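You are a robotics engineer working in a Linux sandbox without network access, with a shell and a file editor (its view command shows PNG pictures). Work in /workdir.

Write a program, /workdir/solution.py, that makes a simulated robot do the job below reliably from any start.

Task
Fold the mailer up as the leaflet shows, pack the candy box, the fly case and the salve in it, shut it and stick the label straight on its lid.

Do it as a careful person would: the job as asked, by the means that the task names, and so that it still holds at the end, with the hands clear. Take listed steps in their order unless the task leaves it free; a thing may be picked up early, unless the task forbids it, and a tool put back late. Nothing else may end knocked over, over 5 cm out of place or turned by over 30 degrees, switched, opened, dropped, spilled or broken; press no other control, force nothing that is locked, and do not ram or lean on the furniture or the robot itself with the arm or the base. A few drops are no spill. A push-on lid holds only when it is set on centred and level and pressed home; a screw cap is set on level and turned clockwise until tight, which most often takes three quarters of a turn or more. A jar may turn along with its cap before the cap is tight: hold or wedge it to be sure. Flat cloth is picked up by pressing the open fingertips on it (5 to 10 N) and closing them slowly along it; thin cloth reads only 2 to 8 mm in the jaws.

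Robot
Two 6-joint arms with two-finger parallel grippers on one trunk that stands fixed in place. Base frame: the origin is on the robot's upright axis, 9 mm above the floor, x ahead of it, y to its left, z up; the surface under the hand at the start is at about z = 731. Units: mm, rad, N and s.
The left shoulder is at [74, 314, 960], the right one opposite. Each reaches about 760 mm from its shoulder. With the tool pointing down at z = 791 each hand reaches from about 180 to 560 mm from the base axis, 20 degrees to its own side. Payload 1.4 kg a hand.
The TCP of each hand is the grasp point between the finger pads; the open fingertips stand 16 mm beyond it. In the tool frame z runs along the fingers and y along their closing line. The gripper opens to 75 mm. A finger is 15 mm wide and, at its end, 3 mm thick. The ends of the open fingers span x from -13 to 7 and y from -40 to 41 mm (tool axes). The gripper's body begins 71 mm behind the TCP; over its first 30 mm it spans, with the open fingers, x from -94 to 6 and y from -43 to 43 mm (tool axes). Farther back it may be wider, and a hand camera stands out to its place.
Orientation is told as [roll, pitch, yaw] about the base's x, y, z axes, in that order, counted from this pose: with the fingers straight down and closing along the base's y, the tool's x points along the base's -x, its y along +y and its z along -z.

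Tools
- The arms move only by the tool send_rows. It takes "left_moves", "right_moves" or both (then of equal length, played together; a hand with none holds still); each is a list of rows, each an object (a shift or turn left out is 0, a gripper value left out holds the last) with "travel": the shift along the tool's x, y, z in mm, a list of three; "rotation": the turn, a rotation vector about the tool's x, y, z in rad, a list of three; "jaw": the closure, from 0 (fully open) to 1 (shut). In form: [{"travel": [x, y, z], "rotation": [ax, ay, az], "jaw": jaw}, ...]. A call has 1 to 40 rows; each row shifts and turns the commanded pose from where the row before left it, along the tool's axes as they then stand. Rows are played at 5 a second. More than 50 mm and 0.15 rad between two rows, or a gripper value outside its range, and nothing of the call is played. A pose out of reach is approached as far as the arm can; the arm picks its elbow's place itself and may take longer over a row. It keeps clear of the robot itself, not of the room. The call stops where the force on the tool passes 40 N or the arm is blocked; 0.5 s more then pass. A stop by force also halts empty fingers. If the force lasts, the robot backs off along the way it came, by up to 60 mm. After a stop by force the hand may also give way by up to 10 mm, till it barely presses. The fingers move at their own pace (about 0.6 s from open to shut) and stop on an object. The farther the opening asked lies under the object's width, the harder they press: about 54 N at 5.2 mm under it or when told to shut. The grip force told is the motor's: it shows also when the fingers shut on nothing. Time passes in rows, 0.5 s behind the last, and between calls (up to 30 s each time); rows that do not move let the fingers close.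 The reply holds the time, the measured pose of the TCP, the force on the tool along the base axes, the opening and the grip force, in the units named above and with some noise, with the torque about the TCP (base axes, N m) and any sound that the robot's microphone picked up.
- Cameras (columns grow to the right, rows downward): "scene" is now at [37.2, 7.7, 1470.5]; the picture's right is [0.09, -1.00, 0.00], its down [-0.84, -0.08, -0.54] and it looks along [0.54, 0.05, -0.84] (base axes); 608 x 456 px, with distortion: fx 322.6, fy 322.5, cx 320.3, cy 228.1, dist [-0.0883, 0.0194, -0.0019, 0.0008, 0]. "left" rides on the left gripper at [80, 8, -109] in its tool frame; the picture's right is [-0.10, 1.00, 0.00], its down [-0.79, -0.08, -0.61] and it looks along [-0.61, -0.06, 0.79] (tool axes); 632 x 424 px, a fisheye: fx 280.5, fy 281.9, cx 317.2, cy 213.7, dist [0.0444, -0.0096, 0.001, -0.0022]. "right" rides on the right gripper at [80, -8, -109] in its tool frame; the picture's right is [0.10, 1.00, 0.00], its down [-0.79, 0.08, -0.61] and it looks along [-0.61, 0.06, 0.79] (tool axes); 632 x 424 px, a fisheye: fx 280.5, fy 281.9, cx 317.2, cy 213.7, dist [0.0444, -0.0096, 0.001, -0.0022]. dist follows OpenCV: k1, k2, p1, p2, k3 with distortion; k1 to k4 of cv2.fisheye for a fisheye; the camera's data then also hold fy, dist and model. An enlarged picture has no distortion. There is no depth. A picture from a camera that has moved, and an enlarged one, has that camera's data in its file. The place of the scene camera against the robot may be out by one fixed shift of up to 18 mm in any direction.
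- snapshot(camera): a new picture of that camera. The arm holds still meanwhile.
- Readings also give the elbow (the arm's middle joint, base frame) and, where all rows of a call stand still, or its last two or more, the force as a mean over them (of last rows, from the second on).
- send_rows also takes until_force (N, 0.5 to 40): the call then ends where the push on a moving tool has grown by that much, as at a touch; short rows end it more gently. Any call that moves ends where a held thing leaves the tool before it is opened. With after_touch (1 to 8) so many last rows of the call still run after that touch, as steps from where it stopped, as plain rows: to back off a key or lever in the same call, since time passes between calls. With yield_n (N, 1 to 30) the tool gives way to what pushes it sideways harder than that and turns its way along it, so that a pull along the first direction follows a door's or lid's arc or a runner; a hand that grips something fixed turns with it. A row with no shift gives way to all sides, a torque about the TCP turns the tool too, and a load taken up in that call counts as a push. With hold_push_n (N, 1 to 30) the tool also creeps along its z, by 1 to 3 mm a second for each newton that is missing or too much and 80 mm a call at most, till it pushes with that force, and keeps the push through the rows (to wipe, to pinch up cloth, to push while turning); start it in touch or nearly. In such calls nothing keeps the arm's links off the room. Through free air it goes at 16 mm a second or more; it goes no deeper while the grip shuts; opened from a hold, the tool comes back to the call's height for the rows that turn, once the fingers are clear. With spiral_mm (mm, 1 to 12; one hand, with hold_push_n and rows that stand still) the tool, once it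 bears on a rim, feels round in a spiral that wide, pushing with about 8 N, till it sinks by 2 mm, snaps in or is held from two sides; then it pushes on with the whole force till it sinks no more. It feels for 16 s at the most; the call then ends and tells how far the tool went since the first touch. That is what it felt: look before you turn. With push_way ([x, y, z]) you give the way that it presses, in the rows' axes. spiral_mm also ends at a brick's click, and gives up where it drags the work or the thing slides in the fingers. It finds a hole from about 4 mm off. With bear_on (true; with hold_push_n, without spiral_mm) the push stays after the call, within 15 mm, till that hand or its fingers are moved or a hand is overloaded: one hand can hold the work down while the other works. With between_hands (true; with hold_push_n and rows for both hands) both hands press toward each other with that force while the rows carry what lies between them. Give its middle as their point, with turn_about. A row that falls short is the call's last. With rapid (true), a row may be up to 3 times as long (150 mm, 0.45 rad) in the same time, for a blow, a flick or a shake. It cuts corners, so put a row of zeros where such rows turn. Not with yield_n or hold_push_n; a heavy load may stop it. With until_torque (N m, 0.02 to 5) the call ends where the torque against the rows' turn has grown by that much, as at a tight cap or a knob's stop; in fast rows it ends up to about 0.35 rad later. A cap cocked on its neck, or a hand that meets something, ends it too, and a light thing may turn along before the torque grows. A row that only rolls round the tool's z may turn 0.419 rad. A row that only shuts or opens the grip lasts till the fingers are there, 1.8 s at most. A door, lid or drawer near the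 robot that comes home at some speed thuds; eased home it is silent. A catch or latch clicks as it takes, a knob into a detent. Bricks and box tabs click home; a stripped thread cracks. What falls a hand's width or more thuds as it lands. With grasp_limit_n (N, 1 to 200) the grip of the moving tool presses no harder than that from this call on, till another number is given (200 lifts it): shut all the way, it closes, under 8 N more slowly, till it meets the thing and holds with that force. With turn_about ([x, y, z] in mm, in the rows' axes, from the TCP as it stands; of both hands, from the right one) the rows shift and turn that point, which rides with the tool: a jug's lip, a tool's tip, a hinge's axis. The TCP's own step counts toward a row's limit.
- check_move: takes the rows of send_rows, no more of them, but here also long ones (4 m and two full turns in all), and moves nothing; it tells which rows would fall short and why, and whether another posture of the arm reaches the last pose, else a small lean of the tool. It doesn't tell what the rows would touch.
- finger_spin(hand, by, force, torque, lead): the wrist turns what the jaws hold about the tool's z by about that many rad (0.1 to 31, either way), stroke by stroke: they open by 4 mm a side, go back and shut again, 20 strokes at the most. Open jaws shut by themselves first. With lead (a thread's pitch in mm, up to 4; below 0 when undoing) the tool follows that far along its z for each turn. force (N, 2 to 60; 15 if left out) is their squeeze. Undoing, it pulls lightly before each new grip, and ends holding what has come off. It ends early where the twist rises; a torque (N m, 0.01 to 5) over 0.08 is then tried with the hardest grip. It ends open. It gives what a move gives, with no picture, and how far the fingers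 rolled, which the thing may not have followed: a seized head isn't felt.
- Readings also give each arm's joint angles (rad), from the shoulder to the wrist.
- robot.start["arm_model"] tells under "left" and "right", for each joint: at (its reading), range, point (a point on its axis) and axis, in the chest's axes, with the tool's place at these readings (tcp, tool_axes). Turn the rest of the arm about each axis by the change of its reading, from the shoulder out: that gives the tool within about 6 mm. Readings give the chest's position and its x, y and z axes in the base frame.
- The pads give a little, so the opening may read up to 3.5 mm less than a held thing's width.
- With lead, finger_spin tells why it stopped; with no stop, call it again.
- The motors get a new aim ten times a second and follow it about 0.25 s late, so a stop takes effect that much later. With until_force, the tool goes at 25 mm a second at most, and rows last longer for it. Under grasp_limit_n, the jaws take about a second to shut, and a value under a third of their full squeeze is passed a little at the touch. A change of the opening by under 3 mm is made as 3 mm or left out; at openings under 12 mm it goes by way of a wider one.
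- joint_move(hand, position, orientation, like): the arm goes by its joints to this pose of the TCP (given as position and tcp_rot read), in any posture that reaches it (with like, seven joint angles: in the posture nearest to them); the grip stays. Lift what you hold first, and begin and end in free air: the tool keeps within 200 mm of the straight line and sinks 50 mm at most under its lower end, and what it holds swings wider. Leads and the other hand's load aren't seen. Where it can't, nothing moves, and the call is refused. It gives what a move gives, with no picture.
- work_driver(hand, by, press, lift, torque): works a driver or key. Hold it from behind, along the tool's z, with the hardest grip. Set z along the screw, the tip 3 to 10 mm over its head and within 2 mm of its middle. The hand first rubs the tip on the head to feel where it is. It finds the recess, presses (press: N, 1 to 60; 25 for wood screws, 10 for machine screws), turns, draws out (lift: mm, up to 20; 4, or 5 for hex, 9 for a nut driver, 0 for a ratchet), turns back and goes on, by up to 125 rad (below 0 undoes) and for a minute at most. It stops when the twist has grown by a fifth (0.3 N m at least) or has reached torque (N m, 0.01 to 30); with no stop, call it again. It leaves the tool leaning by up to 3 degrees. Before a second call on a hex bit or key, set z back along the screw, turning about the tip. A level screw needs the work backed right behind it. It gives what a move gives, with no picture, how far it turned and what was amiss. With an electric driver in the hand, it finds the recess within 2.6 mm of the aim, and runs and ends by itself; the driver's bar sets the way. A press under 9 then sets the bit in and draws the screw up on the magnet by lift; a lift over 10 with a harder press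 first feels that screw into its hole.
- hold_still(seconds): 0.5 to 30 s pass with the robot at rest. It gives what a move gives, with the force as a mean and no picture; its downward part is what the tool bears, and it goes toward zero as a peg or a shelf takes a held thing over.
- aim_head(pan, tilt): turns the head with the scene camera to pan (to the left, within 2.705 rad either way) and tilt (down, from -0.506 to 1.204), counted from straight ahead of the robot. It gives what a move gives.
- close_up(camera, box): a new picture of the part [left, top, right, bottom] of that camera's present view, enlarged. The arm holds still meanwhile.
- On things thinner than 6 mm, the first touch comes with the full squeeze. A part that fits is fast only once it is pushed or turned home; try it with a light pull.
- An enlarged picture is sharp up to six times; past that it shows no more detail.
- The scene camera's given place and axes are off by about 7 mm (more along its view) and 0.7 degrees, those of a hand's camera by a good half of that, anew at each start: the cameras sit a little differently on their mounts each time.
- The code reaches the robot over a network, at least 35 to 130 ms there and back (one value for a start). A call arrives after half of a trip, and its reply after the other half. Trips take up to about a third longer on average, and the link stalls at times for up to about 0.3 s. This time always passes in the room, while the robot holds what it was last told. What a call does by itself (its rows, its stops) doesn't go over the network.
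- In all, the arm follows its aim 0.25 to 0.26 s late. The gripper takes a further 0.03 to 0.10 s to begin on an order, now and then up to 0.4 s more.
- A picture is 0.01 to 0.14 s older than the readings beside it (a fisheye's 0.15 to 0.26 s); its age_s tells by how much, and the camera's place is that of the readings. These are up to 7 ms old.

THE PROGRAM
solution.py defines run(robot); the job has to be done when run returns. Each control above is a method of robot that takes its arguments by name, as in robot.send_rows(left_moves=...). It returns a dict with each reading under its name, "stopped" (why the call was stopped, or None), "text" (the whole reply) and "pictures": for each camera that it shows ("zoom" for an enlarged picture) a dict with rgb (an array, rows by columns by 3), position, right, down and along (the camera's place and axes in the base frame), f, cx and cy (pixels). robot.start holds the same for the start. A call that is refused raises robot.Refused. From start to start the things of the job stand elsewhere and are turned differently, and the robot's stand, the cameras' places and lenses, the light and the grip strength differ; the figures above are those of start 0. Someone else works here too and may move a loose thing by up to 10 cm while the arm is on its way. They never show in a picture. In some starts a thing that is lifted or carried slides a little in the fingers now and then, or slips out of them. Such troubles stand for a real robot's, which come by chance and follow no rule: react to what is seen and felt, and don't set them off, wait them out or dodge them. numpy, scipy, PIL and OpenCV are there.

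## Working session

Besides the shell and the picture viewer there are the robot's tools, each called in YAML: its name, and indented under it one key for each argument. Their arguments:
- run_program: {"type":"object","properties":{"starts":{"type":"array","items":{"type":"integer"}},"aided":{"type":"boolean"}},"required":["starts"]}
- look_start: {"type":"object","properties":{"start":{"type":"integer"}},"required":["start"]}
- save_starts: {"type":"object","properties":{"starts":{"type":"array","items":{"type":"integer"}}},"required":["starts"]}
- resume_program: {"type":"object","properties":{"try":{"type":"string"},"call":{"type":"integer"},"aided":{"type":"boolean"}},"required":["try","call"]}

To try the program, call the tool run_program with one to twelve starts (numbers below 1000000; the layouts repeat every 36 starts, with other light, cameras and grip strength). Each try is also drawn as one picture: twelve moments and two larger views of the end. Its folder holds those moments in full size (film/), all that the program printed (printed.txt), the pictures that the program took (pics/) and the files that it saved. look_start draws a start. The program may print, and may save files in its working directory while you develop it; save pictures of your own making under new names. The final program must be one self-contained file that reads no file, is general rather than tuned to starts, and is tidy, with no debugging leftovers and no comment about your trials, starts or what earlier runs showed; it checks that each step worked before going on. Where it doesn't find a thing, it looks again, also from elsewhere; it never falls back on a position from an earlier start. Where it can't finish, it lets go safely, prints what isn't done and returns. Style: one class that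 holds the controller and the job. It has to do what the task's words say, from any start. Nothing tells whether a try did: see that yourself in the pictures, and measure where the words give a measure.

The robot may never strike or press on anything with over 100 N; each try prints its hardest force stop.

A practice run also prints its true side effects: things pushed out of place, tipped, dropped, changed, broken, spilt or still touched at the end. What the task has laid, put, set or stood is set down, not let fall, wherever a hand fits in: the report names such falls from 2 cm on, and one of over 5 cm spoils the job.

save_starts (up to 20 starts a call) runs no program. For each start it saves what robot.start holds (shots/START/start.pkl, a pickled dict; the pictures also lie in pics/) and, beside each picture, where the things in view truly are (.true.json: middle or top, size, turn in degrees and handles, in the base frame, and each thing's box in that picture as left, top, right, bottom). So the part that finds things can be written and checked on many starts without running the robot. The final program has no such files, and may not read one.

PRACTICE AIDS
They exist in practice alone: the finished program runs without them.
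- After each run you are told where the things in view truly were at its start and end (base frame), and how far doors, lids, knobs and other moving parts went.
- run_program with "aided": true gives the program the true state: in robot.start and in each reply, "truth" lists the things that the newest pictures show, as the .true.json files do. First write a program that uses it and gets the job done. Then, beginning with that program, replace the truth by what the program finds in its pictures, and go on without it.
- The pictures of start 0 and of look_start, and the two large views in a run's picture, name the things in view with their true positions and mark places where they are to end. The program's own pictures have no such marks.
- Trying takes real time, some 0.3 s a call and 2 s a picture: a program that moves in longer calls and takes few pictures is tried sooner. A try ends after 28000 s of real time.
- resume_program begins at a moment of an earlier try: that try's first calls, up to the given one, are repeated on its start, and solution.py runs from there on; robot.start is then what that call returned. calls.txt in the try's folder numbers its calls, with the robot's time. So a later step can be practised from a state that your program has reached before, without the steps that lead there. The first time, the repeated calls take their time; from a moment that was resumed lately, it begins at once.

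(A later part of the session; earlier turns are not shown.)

```bash
cd /workdir && python3 -c "
import numpy, scipy, cv2, PIL; print(numpy.__version__, scipy.__version__, cv2.__version__, PIL.__version__)
import importlib
for m in ['matplotlib','mujoco','sklearn','skimage','torch','numba']:
    try: importlib.import_module(m); print(m,'ok')
    except Exception as e: print(m,'no')
"
cat > summ.py <<'E'
import json,glob,pickle
for s in range(36):
    T={}
    for c in ['scene','left','right']:
        for t in json.load(open(f'shots/{s}/pics/000_{c}.true.json'))['things']: T[t['name']]=t
    st=pickle.load(open(f'shots/{s}/start.pkl','rb'))
    print(s, 'L',st['left_position'],'R',st['right_position'], st['head pan, tilt'])
    for n,t in T.items():
        if 'size' in t and 'centre' in t: print('    ',n,t['centre'],t['size'],t['yaw'],t['foot_top_z'])
E
python3 summ.py
python3 -c "
from PIL import Image
for k in range(3):
    im=Image.new('RGB',(608*3,456*4))
    for i in range(12):
        im.paste(Image.open(f'shots/{k*12+i}/pics/000_scene.png'),(608*(i%3),456*(i//3)))
    im.save(f'm{k}.png')
"
```

```text
2.3.5 1.16.1 4.12.0 12.3.0
matplotlib no
mujoco ok
sklearn no
skimage no
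torch no
numba no
0 L [219.8, 507.9, 1006.0] R [264.8, -56.8, 947.2] [0.093, 1.004]
     mailer [456.0, 27.0, 733.0] [186.0, 103.0, 3.0] -88.0 [731.0, 734.0]
     candy box [550.0, 343.0, 740.0] [80.0, 48.0, 17.0] -52.0 [731.0, 748.0]
     fly case [601.0, 231.0, 740.0] [95.0, 36.0, 17.0] 12.0 [731.0, 748.0]
     salve [554.0, 446.0, 740.0] [49.0, 49.0, 17.0] 72.0 [731.0, 748.0]
     label [427.0, -286.0, 807.0] [60.0, 75.0, 0.0] -68.0 [806.0, 807.0]
     label feeder [470.0, -269.0, 769.0] [120.0, 118.0, 75.0] -68.0 [731.0, 806.0]
1 L [318.5, 235.5, 964.2] R [270.0, -51.8, 964.8] [0.049, 1.052]
     mailer [334.0, -14.0, 750.0] [186.0, 103.0, 3.0] -82.0 [749.0, 752.0]
     candy box [303.0, 291.0, 757.0] [80.0, 48.0, 17.0] 119.0 [749.0, 766.0]
     fly case [405.0, 400.0, 757.0] [95.0, 36.0, 17.0] 48.0 [749.0, 766.0]
     salve [405.0, 266.0, 757.0] [49.0, 49.0, 17.0] -130.0 [749.0, 766.0]
     label [383.0, -327.0, 824.0] [60.0, 75.0, 0.0] -67.0 [824.0, 825.0]
2 L [300.7, 255.3, 994.7] R [269.1, -34.5, 965.7] [0.093, 1.114]
     mailer [307.0, 38.0, 751.0] [186.0, 103.0, 3.0] -93.0 [749.0, 752.0]
     candy box [430.0, 409.0, 758.0] [80.0, 48.0, 17.0] -62.0 [749.0, 766.0]
     fly case [444.0, 262.0, 758.0] [95.0, 36.0, 17.0] -171.0 [749.0, 766.0]
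     salve [282.0, 352.0, 758.0] [49.0, 49.0, 17.0] -90.0 [749.0, 766.0]
     label [338.0, -286.0, 825.0] [60.0, 75.0, 0.0] -66.0 [824.0, 825.0]
3 L [323.7, 318.4, 993.0] R [392.0, -402.1, 944.7] [0.267, 1.126]
     mailer [372.0, 61.0, 732.0] [186.0, 103.0, 3.0] -98.0 [730.0, 733.0]
     candy box [373.0, 482.0, 739.0] [80.0, 48.0, 17.0] 21.0 [730.0, 747.0]
     fly case [251.0, 395.0, 739.0] [95.0, 36.0, 17.0] -74.0 [730.0, 747.0]
     salve [270.0, 281.0, 739.0] [49.0, 49.0, 17.0] -98.0 [730.0, 747.0]
     label [517.0, -245.0, 806.0] [60.0, 75.0, 0.0] -83.0 [805.0, 806.0]
     label feeder [563.0, -239.0, 768.0] [120.0, 118.0, 75.0] -83.0 [730.0, 805.0]
     mailer leaflet [554.0, 493.0, 863.0] [420.0, 193.0, 265.0] -82.0 [730.0, 996.0]
4 L [326.0, 268.1, 950.5] R [376.9, -446.0, 950.0] [0.298, 0.911]
     mailer [414.0, 31.0, 736.0] [186.0, 103.0, 3.0] -102.0 [734.0, 737.0]
     candy box [530.0, 332.0, 743.0] [80.0, 48.0, 17.0] 128.0 [734.0, 751.0]
     fly case [339.0, 345.0, 743.0] [95.0, 36.0, 17.0] -138.0 [734.0, 751.0]
     salve [320.0, 243.0, 743.0] [49.0, 49.0, 17.0] 101.0 [734.0, 751.0]
     label [468.0, -217.0, 810.0] [60.0, 75.0, 0.0] -122.0 [809.0, 810.0]
     label feeder [506.0, -241.0, 772.0] [120.0, 118.0, 75.0] -122.0 [734.0, 809.0]
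5 L [325.2, 223.9, 957.7] R [297.0, -402.4, 956.3] [0.283, 1.08]
     mailer [421.0, 7.0, 744.0] [186.0, 103.0, 3.0] 82.0 [742.0, 745.0]
     candy box [473.0, 353.0, 751.0] [80.0, 48.0, 17.0] 178.0 [742.0, 759.0]
     fly case [376.0, 476.0, 751.0] [95.0, 36.0, 17.0] 159.0 [742.0, 759.0]
     salve [400.0, 273.0, 751.0] [49.0, 49.0, 17.0] -21.0 [742.0, 759.0]
     label [475.0, -306.0, 818.0] [60.0, 75.0, 0.0] -59.0 [817.0, 818.0]
     label feeder [514.0, -282.0, 780.0] [120.0, 118.0, 75.0] -59.0 [742.0, 817.0]
6 L [268.3, 455.8, 997.3] R [318.5, -531.9, 954.0] [-0.202, 0.995]
     mailer [468.0, -123.0, 740.0] [186.0, 103.0, 3.0] -98.0 [738.0, 741.0]
     candy box [623.0, 238.0, 747.0] [80.0, 48.0, 17.0] -91.0 [738.0, 755.0]
     fly case [500.0, 245.0, 747.0] [95.0, 36.0, 17.0] -75.0 [738.0, 755.0]
     salve [618.0, 113.0, 747.0] [49.0, 49.0, 17.0] 170.0 [738.0, 755.0]
     label [567.0, -363.0, 814.0] [60.0, 75.0, 0.0] -132.0 [813.0, 814.0]
     label feeder [600.0, -394.0, 776.0] [120.0, 118.0, 75.0] -132.0 [738.0, 813.0]
7 L [274.2, 411.5, 958.2] R [267.4, 50.1, 960.7] [0.356, 1.072]
     mailer [339.0, 132.0, 744.0] [186.0, 103.0, 3.0] -94.0 [743.0, 746.0]
     candy box [433.0, 466.0, 751.0] [80.0, 48.0, 17.0] -62.0 [743.0, 760.0]
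     fly case [376.0, 590.0, 751.0] [95.0, 36.0, 17.0] -144.0 [743.0, 760.0]
     salve [272.0, 436.0, 751.0] [49.0, 49.0, 17.0] 0.0 [743.0, 760.0]
     label [607.0, -137.0, 818.0] [60.0, 75.0, 0.0] -65.0 [818.0, 819.0]
8 L [313.7, 423.1, 1005.0] R [272.2, 4.8, 965.2] [0.265, 1.117]
     mailer [342.0, 111.0, 750.0] [186.0, 103.0, 3.0] -113.0 [749.0, 752.0]
     candy box [226.0, 449.0, 757.0] [80.0, 48.0, 17.0] -177.0 [749.0, 766.0]
     fly case [357.0, 449.0, 757.0] [95.0, 36.0, 17.0] 23.0 [749.0, 766.0]
     salve [232.0, 308.0, 757.0] [49.0, 49.0, 17.0] -109.0 [749.0, 766.0]
     label [431.0, -227.0, 824.0] [60.0, 75.0, 0.0] -121.0 [823.0, 824.0]
9 L [350.1, 187.4, 955.2] R [284.2, -430.3, 953.5] [0.072, 1.019]
     mailer [466.0, -45.0, 741.0] [186.0, 103.0, 3.0] -86.0 [739.0, 742.0]
     candy box [498.0, 421.0, 748.0] [80.0, 48.0, 17.0] 57.0 [739.0, 756.0]
     fly case [532.0, 279.0, 748.0] [95.0, 36.0, 17.0] 175.0 [739.0, 756.0]
     salve [419.0, 302.0, 748.0] [49.0, 49.0, 17.0] 92.0 [739.0, 756.0]
     label [478.0, -323.0, 814.0] [60.0, 75.0, 0.0] -120.0 [814.0, 815.0]
     label feeder [517.0, -345.0, 777.0] [120.0, 118.0, 75.0] -120.0 [739.0, 814.0]
10 L [240.1, 598.2, 950.3] R [271.1, -26.7, 952.1] [0.127, 1.147]
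     mailer [273.0, -8.0, 736.0] [186.0, 103.0, 3.0] -99.0 [735.0, 738.0]
     candy box [415.0, 274.0, 743.0] [80.0, 48.0, 17.0] -145.0 [735.0, 752.0]
     fly case [414.0, 445.0, 743.0] [95.0, 36.0, 17.0] 19.0 [735.0, 752.0]
     salve [239.0, 427.0, 743.0] [49.0, 49.0, 17.0] 33.0 [735.0, 752.0]
     label [474.0, -291.0, 810.0] [60.0, 75.0, 0.0] -68.0 [810.0, 811.0]
11 L [314.5, 111.4, 977.4] R [325.8, -525.3, 957.1] [0.014, 0.894]
     mailer [480.0, -120.0, 741.0] [186.0, 103.0, 3.0] -83.0 [739.0, 742.0]
     candy box [409.0, 145.0, 748.0] [80.0, 48.0, 17.0] -107.0 [739.0, 756.0]
     fly case [465.0, 305.0, 748.0] [95.0, 36.0, 17.0] 105.0 [739.0, 756.0]
     salve [382.0, 256.0, 748.0] [49.0, 49.0, 17.0] 66.0 [739.0, 756.0]
     label [627.0, -377.0, 815.0] [60.0, 75.0, 0.0] -49.0 [814.0, 815.0]
12 L [256.0, 473.8, 1020.9] R [312.5, -120.8, 957.7] [-0.127, 1.117]
     mailer [359.0, -144.0, 743.0] [186.0, 103.0, 3.0] 32.0 [742.0, 745.0]
     candy box [579.0, 344.0, 750.0] [80.0, 48.0, 17.0] 101.0 [742.0, 759.0]
     fly case [452.0, 378.0, 750.0] [95.0, 36.0, 17.0] 75.0 [742.0, 759.0]
     salve [391.0, 224.0, 750.0] [49.0, 49.0, 17.0] 124.0 [742.0, 759.0]
     label [237.0, -380.0, 817.0] [60.0, 75.0, 0.0] -90.0 [817.0, 818.0]
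13 L [216.9, 613.4, 954.7] R [310.7, -370.7, 950.8] [0.26, 0.979]
     mailer [385.0, 66.0, 739.0] [186.0, 103.0, 3.0] -61.0 [737.0, 740.0]
     candy box [485.0, 464.0, 746.0] [80.0, 48.0, 17.0] -112.0 [737.0, 754.0]
     fly case [376.0, 481.0, 746.0] [95.0, 36.0, 17.0] -34.0 [737.0, 754.0]
     salve [328.0, 358.0, 746.0] [49.0, 49.0, 17.0] 35.0 [737.0, 754.0]
     label [622.0, -206.0, 813.0] [60.0, 75.0, 0.0] -53.0 [812.0, 813.0]
     label feeder [659.0, -178.0, 775.0] [120.0, 118.0, 75.0] -53.0 [737.0, 812.0]
14 L [284.8, 274.0, 957.7] R [273.8, -28.1, 959.2] [0.192, 1.077]
     mailer [369.0, -6.0, 744.0] [186.0, 103.0, 3.0] -67.0 [743.0, 746.0]
     candy box [472.0, 299.0, 751.0] [80.0, 48.0, 17.0] 94.0 [743.0, 760.0]
     fly case [440.0, 457.0, 751.0] [95.0, 36.0, 17.0] 1.0 [743.0, 760.0]
     salve [303.0, 353.0, 751.0] [49.0, 49.0, 17.0] 158.0 [743.0, 760.0]
     label [549.0, -284.0, 818.0] [60.0, 75.0, 0.0] -101.0 [818.0, 819.0]
15 L [272.0, 580.0, 951.0] R [326.5, -72.7, 949.4] [0.202, 1.03]
     mailer [463.0, 20.0, 734.0] [186.0, 103.0, 3.0] -108.0 [733.0, 736.0]
     candy box [434.0, 415.0, 741.0] [80.0, 48.0, 17.0] 169.0 [733.0, 750.0]
     fly case [387.0, 235.0, 741.0] [95.0, 36.0, 17.0] 173.0 [733.0, 750.0]
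     salve [477.0, 297.0, 741.0] [49.0, 49.0, 17.0] 90.0 [733.0, 750.0]
     label [585.0, -271.0, 808.0] [60.0, 75.0, 0.0] -93.0 [808.0, 809.0]
16 L [269.4, 451.5, 1012.2] R [304.4, -134.5, 980.5] [-0.271, 1.094]
     mailer [433.0, -141.0, 733.0] [186.0, 103.0, 3.0] -69.0 [731.0, 734.0]
     candy box [424.0, 178.0, 740.0] [80.0, 48.0, 17.0] 118.0 [731.0, 748.0]
     fly case [552.0, 206.0, 740.0] [95.0, 36.0, 17.0] 54.0 [731.0, 748.0]
     salve [535.0, 342.0, 740.0] [49.0, 49.0, 17.0] 81.0 [731.0, 748.0]
     label [438.0, -424.0, 806.0] [60.0, 75.0, 0.0] -90.0 [806.0, 807.0]
17 L [297.0, 155.0, 1010.2] R [298.6, -146.1, 990.8] [-0.077, 1.054]
     mailer [477.0, -100.0, 741.0] [186.0, 103.0, 3.0] -93.0 [740.0, 743.0]
     candy box [456.0, 235.0, 748.0] [80.0, 48.0, 17.0] -80.0 [740.0, 757.0]
     fly case [526.0, 382.0, 748.0] [95.0, 36.0, 17.0] -32.0 [740.0, 757.0]
     salve [362.0, 114.0, 748.0] [49.0, 49.0, 17.0] 2.0 [740.0, 757.0]
     label [469.0, -368.0, 815.0] [60.0, 75.0, 0.0] -125.0 [815.0, 816.0]
18 L [291.2, 170.6, 1016.6] R [283.2, -428.8, 999.6] [0.009, 1.073]
     mailer [539.0, -32.0, 739.0] [186.0, 103.0, 3.0] 137.0 [738.0, 741.0]
     candy box [462.0, 242.0, 746.0] [80.0, 48.0, 17.0] 107.0 [738.0, 755.0]
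     fly case [342.0, 308.0, 746.0] [95.0, 36.0, 17.0] 84.0 [738.0, 755.0]
     salve [438.0, 392.0, 746.0] [49.0, 49.0, 17.0] -99.0 [738.0, 755.0]
     label [260.0, -344.0, 813.0] [60.0, 75.0, 0.0] -90.0 [812.0, 814.0]
     label feeder [305.0, -344.0, 775.0] [120.0, 118.0, 75.0] -90.0 [738.0, 813.0]
19 L [328.9, 524.1, 955.0] R [257.5, -96.6, 1018.8] [-0.096, 1.03]
     mailer [394.0, -104.0, 740.0] [186.0, 103.0, 3.0] -121.0 [738.0, 741.0]
     candy box [559.0, 244.0, 747.0] [80.0, 48.0, 17.0] -108.0 [738.0, 755.0]
     fly case [441.0, 296.0, 747.0] [95.0, 36.0, 17.0] 109.0 [738.0, 755.0]
     salve [482.0, 156.0, 747.0] [49.0, 49.0, 17.0] -123.0 [738.0, 755.0]
     label [467.0, -404.0, 814.0] [60.0, 75.0, 0.0] -126.0 [813.0, 814.0]
20 L [353.4, 356.4, 947.2] R [401.3, -382.2, 941.0] [0.323, 0.976]
     mailer [445.0, 122.0, 733.0] [186.0, 103.0, 3.0] 171.0 [731.0, 734.0]
     candy box [382.0, 320.0, 740.0] [80.0, 48.0, 17.0] 157.0 [731.0, 748.0]
     fly case [289.0, 389.0, 740.0] [95.0, 36.0, 17.0] -84.0 [731.0, 748.0]
     salve [212.0, 439.0, 740.0] [49.0, 49.0, 17.0] -88.0 [731.0, 748.0]
     label [371.0, -239.0, 806.0] [60.0, 75.0, 0.0] -77.0 [806.0, 807.0]
     label feeder [416.0, -229.0, 769.0] [120.0, 118.0, 75.0] -77.0 [731.0, 806.0]
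     mailer leaflet [544.0, 514.0, 864.0] [420.0, 193.0, 265.0] -83.0 [731.0, 996.0]
21 L [314.0, 241.5, 986.3] R [283.9, -428.7, 987.9] [0.058, 0.955]
     mailer [489.0, -39.0, 737.0] [186.0, 103.0, 3.0] -84.0 [736.0, 739.0]
     candy box [390.0, 359.0, 744.0] [80.0, 48.0, 17.0] 100.0 [736.0, 753.0]
     fly case [488.0, 316.0, 744.0] [95.0, 36.0, 17.0] 59.0 [736.0, 753.0]
     salve [400.0, 233.0, 744.0] [49.0, 49.0, 17.0] 55.0 [736.0, 753.0]
     label [658.0, -233.0, 811.0] [60.0, 75.0, 0.0] -116.0 [810.0, 812.0]
     mailer leaflet [692.0, 343.0, 868.0] [420.0, 193.0, 265.0] -88.0 [736.0, 1001.0]
22 L [311.5, 247.0, 964.7] R [302.7, -383.9, 962.4] [0.012, 0.972]
     mailer [411.0, 75.0, 751.0] [186.0, 103.0, 3.0] 114.0 [749.0, 752.0]
     candy box [479.0, 310.0, 758.0] [80.0, 48.0, 17.0] 88.0 [749.0, 766.0]
     fly case [453.0, 425.0, 758.0] [95.0, 36.0, 17.0] -22.0 [749.0, 766.0]
     salve [304.0, 334.0, 758.0] [49.0, 49.0, 17.0] 101.0 [749.0, 766.0]
     label [275.0, -318.0, 824.0] [60.0, 75.0, 0.0] -79.0 [824.0, 825.0]
     label feeder [319.0, -309.0, 787.0] [120.0, 118.0, 75.0] -79.0 [749.0, 824.0]
23 L [233.5, 493.1, 1019.3] R [270.0, -54.9, 963.5] [-0.122, 0.963]
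     mailer [459.0, -22.0, 748.0] [186.0, 103.0, 3.0] -72.0 [747.0, 750.0]
     candy box [525.0, 254.0, 755.0] [80.0, 48.0, 17.0] 19.0 [747.0, 764.0]
     fly case [348.0, 304.0, 755.0] [95.0, 36.0, 17.0] 93.0 [747.0, 764.0]
     salve [494.0, 386.0, 755.0] [49.0, 49.0, 17.0] 110.0 [747.0, 764.0]
     label [599.0, -354.0, 822.0] [60.0, 75.0, 0.0] -39.0 [821.0, 823.0]
24 L [267.4, 456.4, 982.0] R [306.0, -138.3, 1017.3] [-0.321, 0.923]
     mailer [486.0, -141.0, 743.0] [186.0, 103.0, 3.0] 122.0 [741.0, 744.0]
     candy box [474.0, 316.0, 750.0] [80.0, 48.0, 17.0] 177.0 [741.0, 758.0]
     fly case [572.0, 164.0, 750.0] [95.0, 36.0, 17.0] -65.0 [741.0, 758.0]
     salve [572.0, 287.0, 750.0] [49.0, 49.0, 17.0] 165.0 [741.0, 758.0]
     label [425.0, -437.0, 817.0] [60.0, 75.0, 0.0] -78.0 [816.0, 817.0]
25 L [277.3, 281.5, 949.4] R [274.0, -33.3, 981.7] [0.094, 1.025]
     mailer [448.0, 85.0, 736.0] [186.0, 103.0, 3.0] -117.0 [735.0, 738.0]
     candy box [541.0, 368.0, 743.0] [80.0, 48.0, 17.0] -60.0 [735.0, 752.0]
     fly case [396.0, 387.0, 743.0] [95.0, 36.0, 17.0] 99.0 [735.0, 752.0]
     salve [386.0, 269.0, 743.0] [49.0, 49.0, 17.0] -102.0 [735.0, 752.0]
     label [534.0, -305.0, 810.0] [60.0, 75.0, 0.0] -87.0 [809.0, 811.0]
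26 L [339.2, 370.6, 976.5] R [401.3, -369.3, 939.3] [0.335, 1.182]
     mailer [377.0, 163.0, 733.0] [186.0, 103.0, 3.0] -93.0 [731.0, 734.0]
     candy box [338.0, 628.0, 740.0] [80.0, 48.0, 17.0] 91.0 [731.0, 748.0]
     fly case [291.0, 487.0, 740.0] [95.0, 36.0, 17.0] -102.0 [731.0, 748.0]
     salve [197.0, 473.0, 740.0] [49.0, 49.0, 17.0] -144.0 [731.0, 748.0]
     label [434.0, -160.0, 807.0] [60.0, 75.0, 0.0] -63.0 [806.0, 807.0]
     label feeder [475.0, -139.0, 769.0] [120.0, 118.0, 75.0] -63.0 [731.0, 806.0]
     mailer leaflet [534.0, 611.0, 864.0] [420.0, 193.0, 265.0] -81.0 [731.0, 997.0]
27 L [288.8, 422.7, 985.3] R [328.6, -218.8, 958.0] [-0.314, 1.04]
     mailer [401.0, -152.0, 743.0] [186.0, 103.0, 3.0] -116.0 [742.0, 745.0]
     candy box [559.0, 110.0, 750.0] [80.0, 48.0, 17.0] 72.0 [742.0, 759.0]
     fly case [350.0, 54.0, 750.0] [95.0, 36.0, 17.0] -135.0 [742.0, 759.0]
     salve [420.0, 158.0, 750.0] [49.0, 49.0, 17.0] 12.0 [742.0, 759.0]
     label [490.0, -433.0, 817.0] [60.0, 75.0, 0.0] -78.0 [817.0, 818.0]
28 L [354.6, 352.8, 951.5] R [302.8, -388.0, 948.9] [0.173, 1.121]
     mailer [503.0, 26.0, 737.0] [186.0, 103.0, 3.0] 27.0 [736.0, 739.0]
     candy box [338.0, 345.0, 744.0] [80.0, 48.0, 17.0] -98.0 [736.0, 753.0]
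     fly case [410.0, 492.0, 744.0] [95.0, 36.0, 17.0] 44.0 [736.0, 753.0]
     salve [227.0, 289.0, 744.0] [49.0, 49.0, 17.0] -144.0 [736.0, 753.0]
     label [399.0, -206.0, 811.0] [60.0, 75.0, 0.0] -120.0 [810.0, 812.0]
     label feeder [438.0, -229.0, 773.0] [120.0, 118.0, 75.0] -120.0 [736.0, 811.0]
     mailer leaflet [593.0, 488.0, 868.0] [420.0, 193.0, 265.0] -89.0 [736.0, 1001.0]
29 L [285.5, 276.6, 947.3] R [296.2, -404.5, 988.0] [-0.012, 0.892]
     mailer [408.0, -18.0, 734.0] [186.0, 103.0, 3.0] -73.0 [732.0, 735.0]
     candy box [336.0, 391.0, 741.0] [80.0, 48.0, 17.0] 1.0 [732.0, 749.0]
     fly case [482.0, 298.0, 741.0] [95.0, 36.0, 17.0] -116.0 [732.0, 749.0]
     salve [434.0, 437.0, 741.0] [49.0, 49.0, 17.0] -89.0 [732.0, 749.0]
     label [574.0, -238.0, 807.0] [60.0, 75.0, 0.0] -118.0 [807.0, 808.0]
30 L [338.3, 202.9, 964.7] R [321.1, -94.2, 965.0] [0.082, 1.07]
     mailer [360.0, -78.0, 750.0] [186.0, 103.0, 3.0] -84.0 [748.0, 751.0]
     candy box [474.0, 203.0, 757.0] [80.0, 48.0, 17.0] 11.0 [748.0, 765.0]
     fly case [490.0, 342.0, 757.0] [95.0, 36.0, 17.0] -38.0 [748.0, 765.0]
     salve [271.0, 348.0, 757.0] [49.0, 49.0, 17.0] 93.0 [748.0, 765.0]
     label [524.0, -293.0, 824.0] [60.0, 75.0, 0.0] -61.0 [823.0, 824.0]
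31 L [319.7, 103.7, 953.2] R [359.3, -231.0, 973.2] [-0.073, 1.077]
     mailer [351.0, -152.0, 739.0] [186.0, 103.0, 3.0] -100.0 [737.0, 740.0]
     candy box [496.0, 157.0, 746.0] [80.0, 48.0, 17.0] -129.0 [737.0, 754.0]
     fly case [498.0, 289.0, 746.0] [95.0, 36.0, 17.0] 130.0 [737.0, 754.0]
     salve [376.0, 140.0, 746.0] [49.0, 49.0, 17.0] -51.0 [737.0, 754.0]
     label [405.0, -332.0, 812.0] [60.0, 75.0, 0.0] -127.0 [812.0, 813.0]
     label feeder [441.0, -360.0, 775.0] [120.0, 118.0, 75.0] -127.0 [737.0, 812.0]
32 L [179.8, 529.9, 1024.1] R [272.0, 4.1, 964.3] [0.031, 1.105]
     mailer [426.0, 133.0, 749.0] [186.0, 103.0, 3.0] -141.0 [747.0, 750.0]
     candy box [563.0, 441.0, 756.0] [80.0, 48.0, 17.0] -130.0 [747.0, 764.0]
     fly case [404.0, 411.0, 756.0] [95.0, 36.0, 17.0] 117.0 [747.0, 764.0]
     salve [510.0, 342.0, 756.0] [49.0, 49.0, 17.0] -152.0 [747.0, 764.0]
     label [483.0, -214.0, 823.0] [60.0, 75.0, 0.0] -112.0 [822.0, 823.0]
33 L [305.2, 290.8, 969.5] R [273.6, -29.2, 948.0] [0.257, 1.094]
     mailer [339.0, 0.0, 734.0] [186.0, 103.0, 3.0] -66.0 [732.0, 735.0]
     candy box [213.0, 401.0, 741.0] [80.0, 48.0, 17.0] 134.0 [732.0, 749.0]
     fly case [383.0, 340.0, 741.0] [95.0, 36.0, 17.0] 84.0 [732.0, 749.0]
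     salve [301.0, 304.0, 741.0] [49.0, 49.0, 17.0] 8.0 [732.0, 749.0]
     label [551.0, -189.0, 807.0] [60.0, 75.0, 0.0] -112.0 [807.0, 808.0]
34 L [197.0, 518.9, 1025.5] R [301.9, -386.8, 950.2] [0.213, 1.145]
     mailer [419.0, 33.0, 737.0] [186.0, 103.0, 3.0] -67.0 [735.0, 738.0]
     candy box [538.0, 513.0, 744.0] [80.0, 48.0, 17.0] -11.0 [735.0, 752.0]
     fly case [507.0, 399.0, 744.0] [95.0, 36.0, 17.0] -168.0 [735.0, 752.0]
     salve [486.0, 297.0, 744.0] [49.0, 49.0, 17.0] 29.0 [735.0, 752.0]
     label [593.0, -174.0, 811.0] [60.0, 75.0, 0.0] -76.0 [810.0, 811.0]
     label feeder [637.0, -163.0, 773.0] [120.0, 118.0, 75.0] -76.0 [735.0, 810.0]
35 L [276.6, 283.6, 982.5] R [273.4, -10.6, 962.1] [0.082, 1.079]
     mailer [383.0, 83.0, 747.0] [186.0, 103.0, 3.0] -121.0 [745.0, 748.0]
     candy box [484.0, 330.0, 754.0] [80.0, 48.0, 17.0] -31.0 [745.0, 762.0]
     fly case [344.0, 369.0, 754.0] [95.0, 36.0, 17.0] 175.0 [745.0, 762.0]
     salve [464.0, 450.0, 754.0] [49.0, 49.0, 17.0] -63.0 [745.0, 762.0]
     label [484.0, -276.0, 821.0] [60.0, 75.0, 0.0] -74.0 [820.0, 821.0]
```

View /workdir/m0.png

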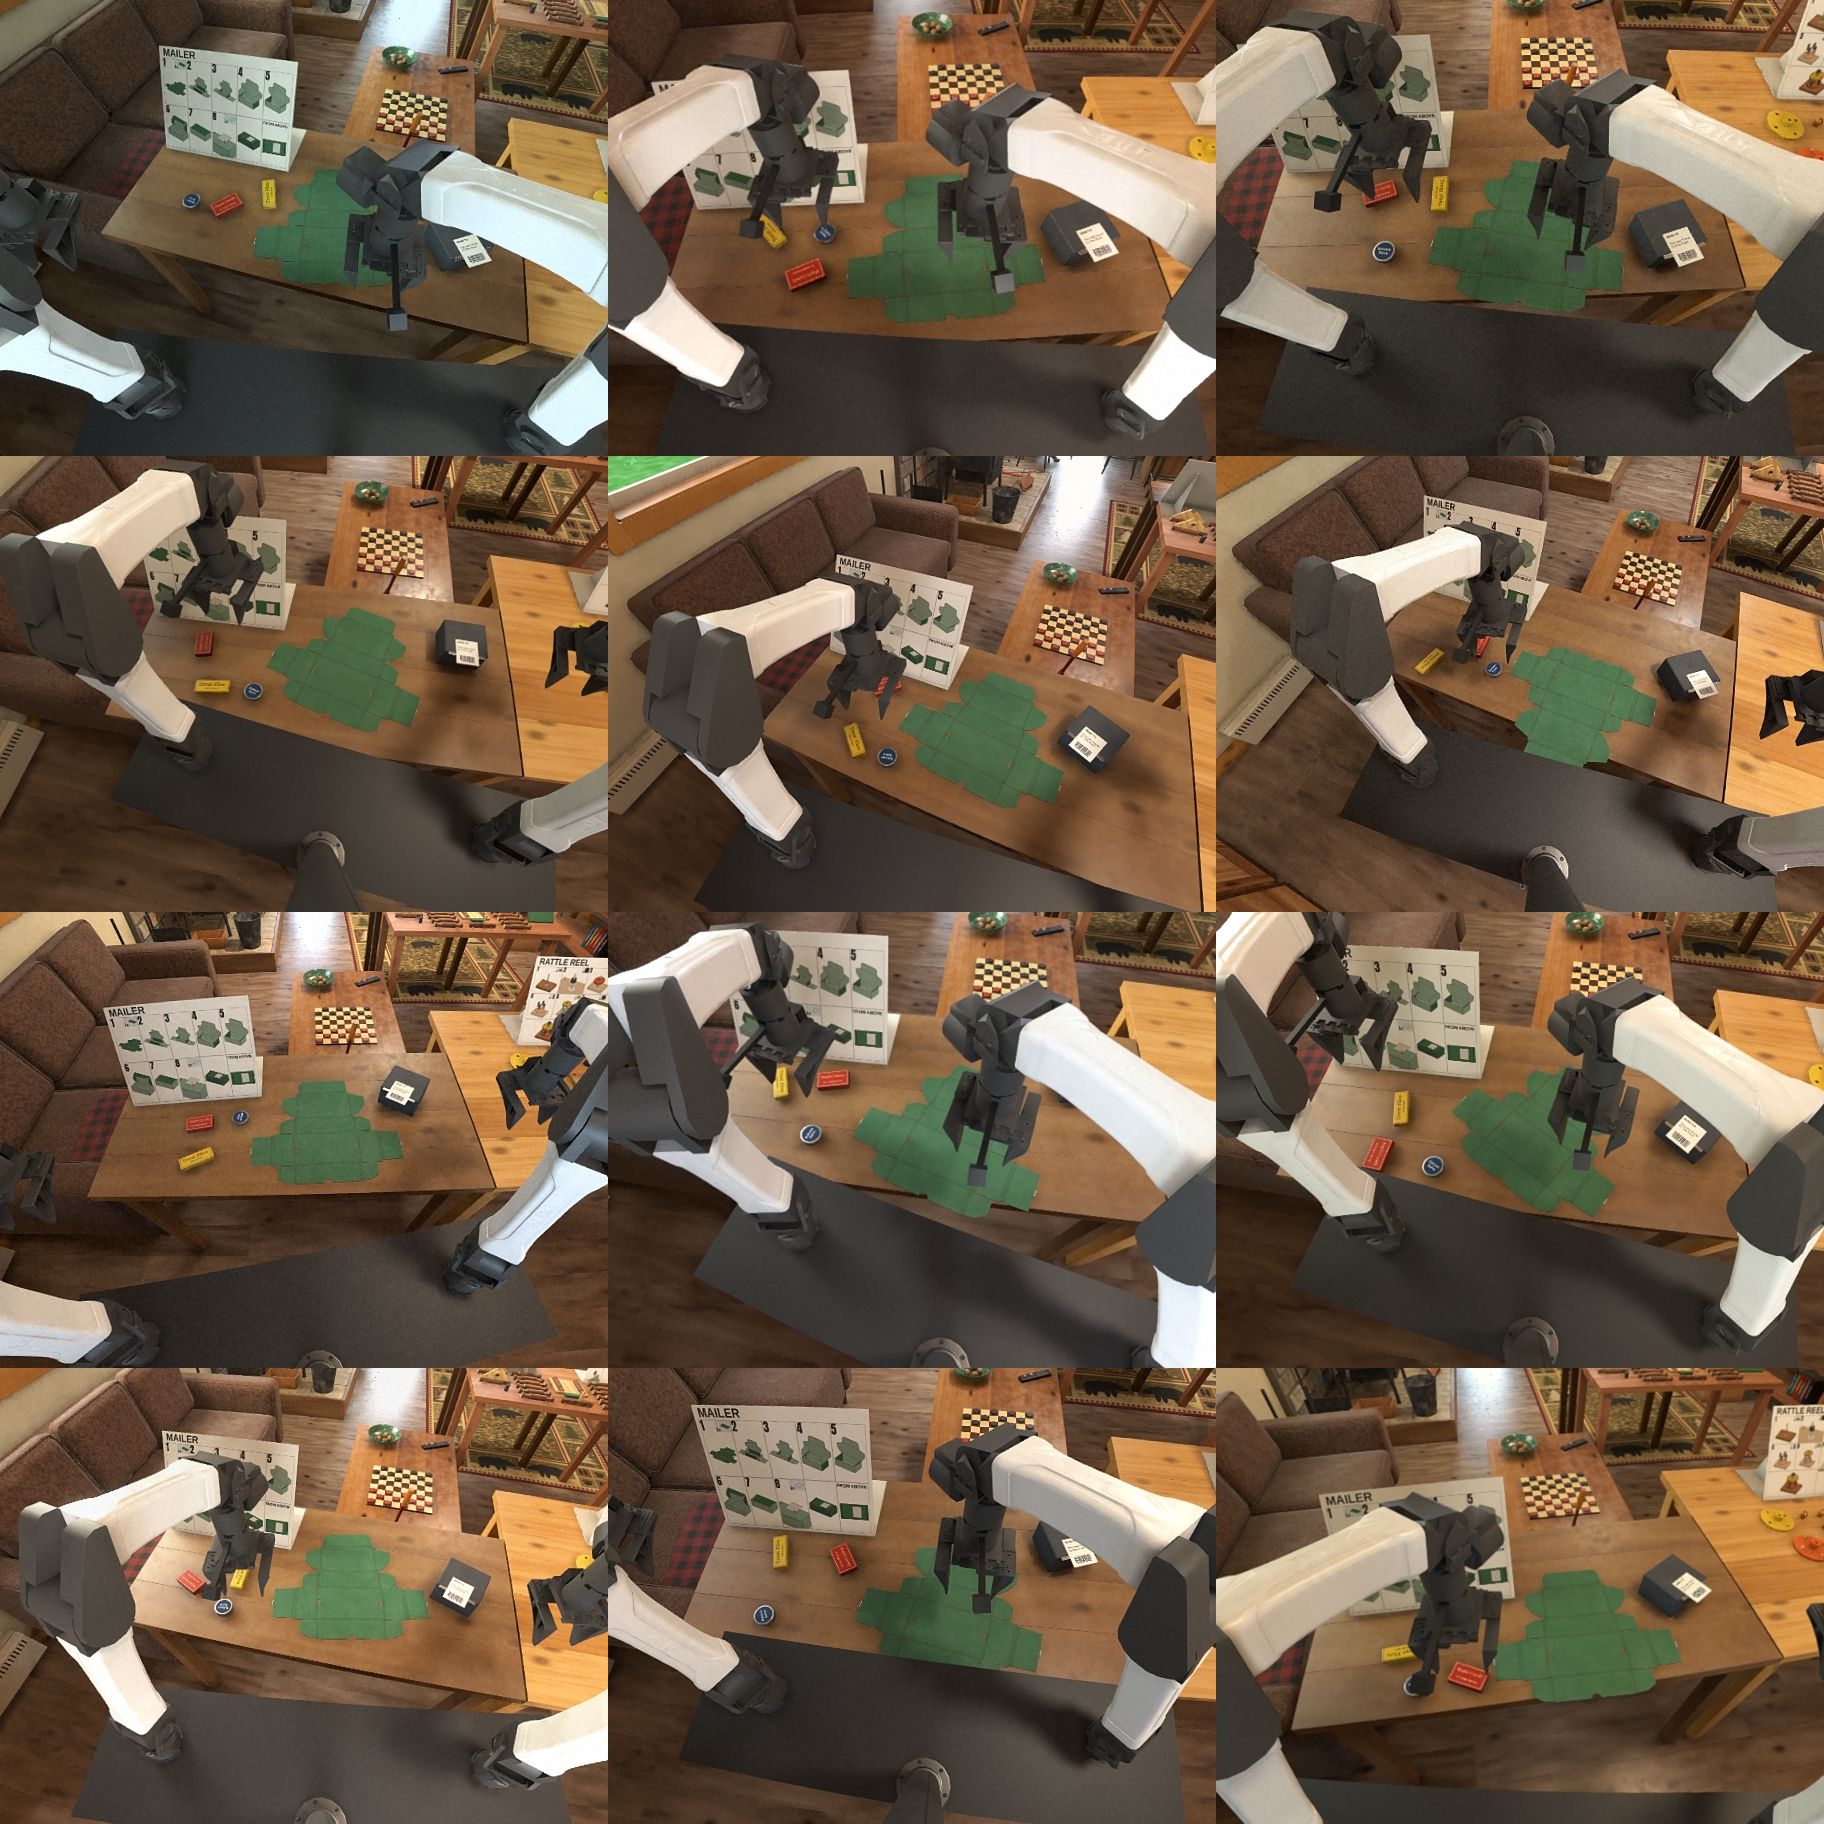

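```bash
cd /workdir && cat > solution.py <<'E'
import json
from PIL import Image
def run(robot):
    print([m for m in dir(robot) if not m.startswith('_')])
    for n,b in dict(leaf=[100,80,270,200],l1=[105,90,185,150],l2=[180,85,260,145],l3=[120,140,200,195],l4=[185,135,265,190],blank=[245,160,410,280],feeder=[365,145,435,210],items=[170,190,260,265],b1=[320,200,410,275]).items():
        r=robot.close_up(camera='scene',box=b)
        p=r['pictures']['zoom']
        print(n,{k:(v if k!='rgb' else v.shape) for k,v in p.items()}, list(r.keys()))
        Image.fromarray(p['rgb']).save(f'z_{n}.png')
        if n=='blank':
            for t in r['truth']: print(t)
E
```

```text
(no output)
```

run_program:
  starts: [6]
  aided: true

```text
start 6: the program ran to its end; ended at 2 s after 9 calls; force stops 0; side effects: none; picture: runs/003_start6/film.png
truly, at the start (base frame, mm): mailer middle [468.0, -123.0, 740.0], turned -98.0 degrees; candy box middle [623.0, 238.0, 747.0], turned -91.0 degrees; mailer inside top [472.0, -123.0, 741.0], turned -98.0 degrees; fly case middle [500.0, 245.0, 747.0], turned -75.0 degrees; salve middle [618.0, 113.0, 747.0], turned 170.0 degrees; label middle [567.0, -363.0, 814.0], turned -132.0 degrees; mailer right inner wall middle [441.0, -307.0, 740.0], turned to -0.0 degrees (shut 90.0, open 0.0); mailer right wall top middle [446.0, -276.0, 740.0], turned to -0.0 degrees (shut 90.0, open 0.0); label feeder middle [600.0, -394.0, 776.0], turned -132.0 degrees; mailer right front ear middle [374.0, -223.0, 740.0], turned to -0.0 degrees (shut 90.0, open 0.0); mailer right outer wall middle [451.0, -244.0, 740.0], turned to -0.0 degrees (shut 90.0, open 0.0); mailer right back ear middle [530.0, -245.0,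 740.0], turned to 0.0 degrees (shut 90.0, open 0.0)
truly, at the end (base frame, mm): mailer middle [468.0, -123.0, 740.0], turned -98.0 degrees; candy box middle [623.0, 238.0, 747.0], turned -91.0 degrees; mailer inside top [472.0, -123.0, 741.0], turned -98.0 degrees; fly case middle [500.0, 245.0, 747.0], turned -75.0 degrees; salve middle [618.0, 113.0, 747.0], turned 170.0 degrees; label middle [567.0, -363.0, 814.0], turned -132.0 degrees; mailer right inner wall middle [441.0, -307.0, 740.0], turned to -0.0 degrees (shut 90.0, open 0.0); mailer right wall top middle [446.0, -276.0, 740.0], turned to -0.0 degrees (shut 90.0, open 0.0); label feeder middle [600.0, -394.0, 776.0], turned -132.0 degrees; mailer right front ear middle [374.0, -223.0, 740.0], turned to -0.0 degrees (shut 90.0, open 0.0); mailer right outer wall middle [451.0, -244.0, 740.0], turned to -0.0 degrees (shut 90.0, open 0.0); mailer right back ear middle [530.0, -245.0, 740.0], turned to 0.0 degrees (shut 90.0, open 0.0)
truly, parts that move: mailer right inner wall turns from 90 (shut) to 0 (open) degrees: -0 at the start, -0 to -0 on the way, -0 at the end; mailer right wall top turns from 90 (shut) to 0 (open) degrees: -0 at the start, -0 to -0 on the way, -0 at the end; mailer right front ear turns from 90 (shut) to 0 (open) degrees: -0 at the start, -0 to -0 on the way, -0 at the end; mailer right outer wall turns from 90 (shut) to 0 (open) degrees: -0 at the start, -0 to -0 on the way, -0 at the end; mailer right back ear turns from 90 (shut) to 0 (open) degrees: 0 at the start, 0 to 0 on the way, 0 at the end
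, 'centre': [618.0, 113.0, 747.0], 'size': [49.0, 49.0, 17.0], 'yaw': 170.0, 'tilt': 0, 'foot_top_z': [738.0, 755.0]}
{'name': 'label', 'centre': [567.0, -363.0, 814.0], 'size': [60.0, 75.0, 0.0], 'yaw': -132.0, 'tilt': 0, 'foot_top_z': [813.0, 814.0]}
{'name': 'mailer right inner wall', 'centre': [441.0, -307.0, 740.0], 'handles': [[438.0, -328.0, 740.0]], 'moves': 'turns', 'axis': [-0.99, 0.14, 0.0], 'pivot': [445.0, -279.0, 740.0], 'now': -0.0, 'shut_open': [90.0, 0.0]}
{'name': 'mailer right wall top', 'centre': [446.0, -276.0, 740.0], 'moves': 'turns', 'axis': [-0.99, 0.14, 0.0], 'pivot': [446.0, -273.0, 740.0], 'now': -0.0, 'shut_open': [90.0, 0.0]}
{'name': 'label feeder', 'centre': [600.0, -394.0, 776.0], 'size': [120.0, 118.0, 75.0], 'yaw': -132.0, 'tilt': 0, 'foot_top_z': [738.0, 813.0]}
{'name': 'mailer right front ear', 'centre': [374.0, -223.0, 740.0], 'handles': [[375.0, -240.0, 740.0]], 'moves': 'turns', 'axis': [-0.99, 0.14, 0.0], 'pivot': [375.0, -200.0, 740.0], 'now': -0.0, 'shut_open': [90.0, 0.0]}
{'name': 'mailer right outer wall', 'centre': [451.0, -244.0, 740.0], 'moves': 'turns', 'axis': [-0.99, 0.14, 0.0], 'pivot': [455.0, -215.0, 740.0], 'now': -0.0, 'shut_open': [90.0, 0.0]}
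{'name': 'mailer right back ear', 'centre': [530.0, -245.0, 740.0], 'handles': [[524.0, -262.0, 740.0]], 'moves': 'turns', 'axis': [-0.99, 0.14, 0.0], 'pivot': [536.0, -223.0, 740.0], 'now': 0.0, 'shut_open': [90.0, 0.0]}
feeder {'position': array([  36.5,  -16.9, 1471.2]), 'right': array([-0.2007, -0.9797,  0.    ]), 'down': array([-0.8216,  0.1683, -0.5446]), 'along': array([ 0.5335, -0.1093, -0.8387]), 'f': 2050.6, 'cx': -249.3, 'cy': 578.5, 'age_s': 0.026, 'rgb': (454, 608, 3)} ['stopped', 'text', '6.85 times; it has an f, cx and cy of its own', 'truth', 'pictures']
items {'position': array([  36.5,  -16.9, 1471.2]), 'right': array([-0.2007, -0.9797,  0.    ]), 'down': array([-0.8216,  0.1683, -0.5446]), 'along': array([ 0.5335, -0.1093, -0.8387]), 'f': 1767.4, 'cx': 937.9, 'cy': 229.7, 'age_s': 0.019, 'rgb': (454, 608, 3)} ['stopped', 'text', '5.91 times; it has an f, cx and cy of its own', 'truth', 'pictures']
b1 {'position': array([  36.5,  -16.9, 1471.2]), 'right': array([-0.2007, -0.9797,  0.    ]), 'down': array([-0.8216,  0.1683, -0.5446]), 'along': array([ 0.5335, -0.1093, -0.8387]), 'f': 1796.2, 'cx': 32.9, 'cy': 169.6, 'age_s': 0.045, 'rgb': (454, 608, 3)} ['stopped', 'text', '6.00 times; it has an f, cx and cy of its own', 'truth', 'pictures']
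```

```bash
cd /workdir && ls -R runs/003_start6; head -c 1500 runs/003_start6/printed.txt; cat runs/003_start6/calls.txt; cd runs/003_start6; python3 -c "
from PIL import Image
import glob
f=lambda n: Image.open(glob.glob(f'**/z_{n}.png',recursive=True)[0])
im=Image.new('RGB',(1216,908))
for i,n in enumerate(['l1','l2','l3','l4']): im.paste(f(n),(608*(i%2),454*(i//2)))
im.resize((1824,1362),Image.LANCZOS).save('/workdir/a.png')
for i,n in enumerate(['blank','feeder','items','b1']): im.paste(f(n),(608*(i%2),454*(i//2)))
im.resize((1824,1362),Image.LANCZOS).save('/workdir/b.png')
"
```

```text
runs/003_start6:
calls.txt
film
film.png
pics
printed.txt
solution.py
z_b1.png
z_blank.png
z_feeder.png
z_items.png
z_l1.png
z_l2.png
z_l3.png
z_l4.png
z_leaf.png

runs/003_start6/film:
00_0s.png
01_0s.png
02_0s.png
03_0s.png
04_0s.png
05_0s.png
06_2s.png
07_2s.png
08_2s.png
09_2s.png
10_2s.png
11_2s.png

runs/003_start6/pics:
000_left.json
000_left.png
000_right.json
000_right.png
000_scene.json
000_scene.png
001_zoom.json
001_zoom.png
002_zoom.json
002_zoom.png
003_zoom.json
003_zoom.png
004_zoom.json
004_zoom.png
005_zoom.json
005_zoom.png
006_zoom.json
006_zoom.png
007_zoom.json
007_zoom.png
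008_zoom.json
008_zoom.png
009_zoom.json
009_zoom.png
['Refused', 'start']
leaf {'position': array([  36.5,  -16.9, 1471.2]), 'right': array([-0.2007, -0.9797,  0.    ]), 'down': array([-0.8216,  0.1683, -0.5446]), 'along': array([ 0.5335, -0.1093, -0.8387]), 'f': 985.0, 'cx': 774.1, 'cy': 532.7, 'age_s': 0.03, 'rgb': (454, 608, 3)} ['stopped', 'text', '3.29 times; it has an f, cx and cy of its own', 'truth', 'pictures']
l1 {'position': array([  36.5,  -16.9, 1471.2]), 'right': array([-0.2007, -0.9797,  0.    ]), 'down': array([-0.8216,  0.1683, -0.5446]), 'along': array([ 0.5335, -0.1093, -0.8387]), 'f': 2014.6, 'cx': 1540.9, 'cy': 988.1, 'age_s': 0.026, 'rgb': (454, 608, 3)} ['stopped', 'text', '6.73 times; it has an f, cx and cy of its own', 'truth', 'pictures']
l2 {'position': array([  36.5,  -16.9, 1471.2]), 'right': array([-0.2007, -0.9797,  0.    ]), 'down': array([-0.8216,  0.1683, -0.5446]), 'along': array([ 0.5335, -0.1093, -0.8387]), 'f': 2111.0, 'cx': 1033.0, 'cy': 1045.9, 'age_s': 0.042, 'rgb': (454, 608, 3)} ['stopped', 'text', '7.05 times; it has an f, cx and cy of its own', 'truth', 'pictures']
l3 {'position': array([  36.5,  -16.9, 1471.2]), 'right': array([-0.2007, -0.9797,  0.    ]), 'down': array([-0.8216,  0.1683, -0.5446]), 'along': array([ 0.5335, -0.1093, -0.8387]), 'f': 2075.7, 'cx': 1455.4, 'cy': 662.1, 'age_s': 0.025, 'rgb': (454, 608, 3)} ['stopped', 'text', '6.94 times; it has an f, cx and cy of its own', 'truth', 'pictures']
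l4 {'position': array([  36.5,  -16.9, 1471.2]), 'right': array([-0.2007, -1 0.1 s close_up
2 0.3 s close_up
3 0.6 s close_up
4 0.8 s close_up
5 1.1 s close_up
6 1.3 s close_up
7 1.6 s close_up
8 1.8 s close_up
9 2.1 s close_up
```

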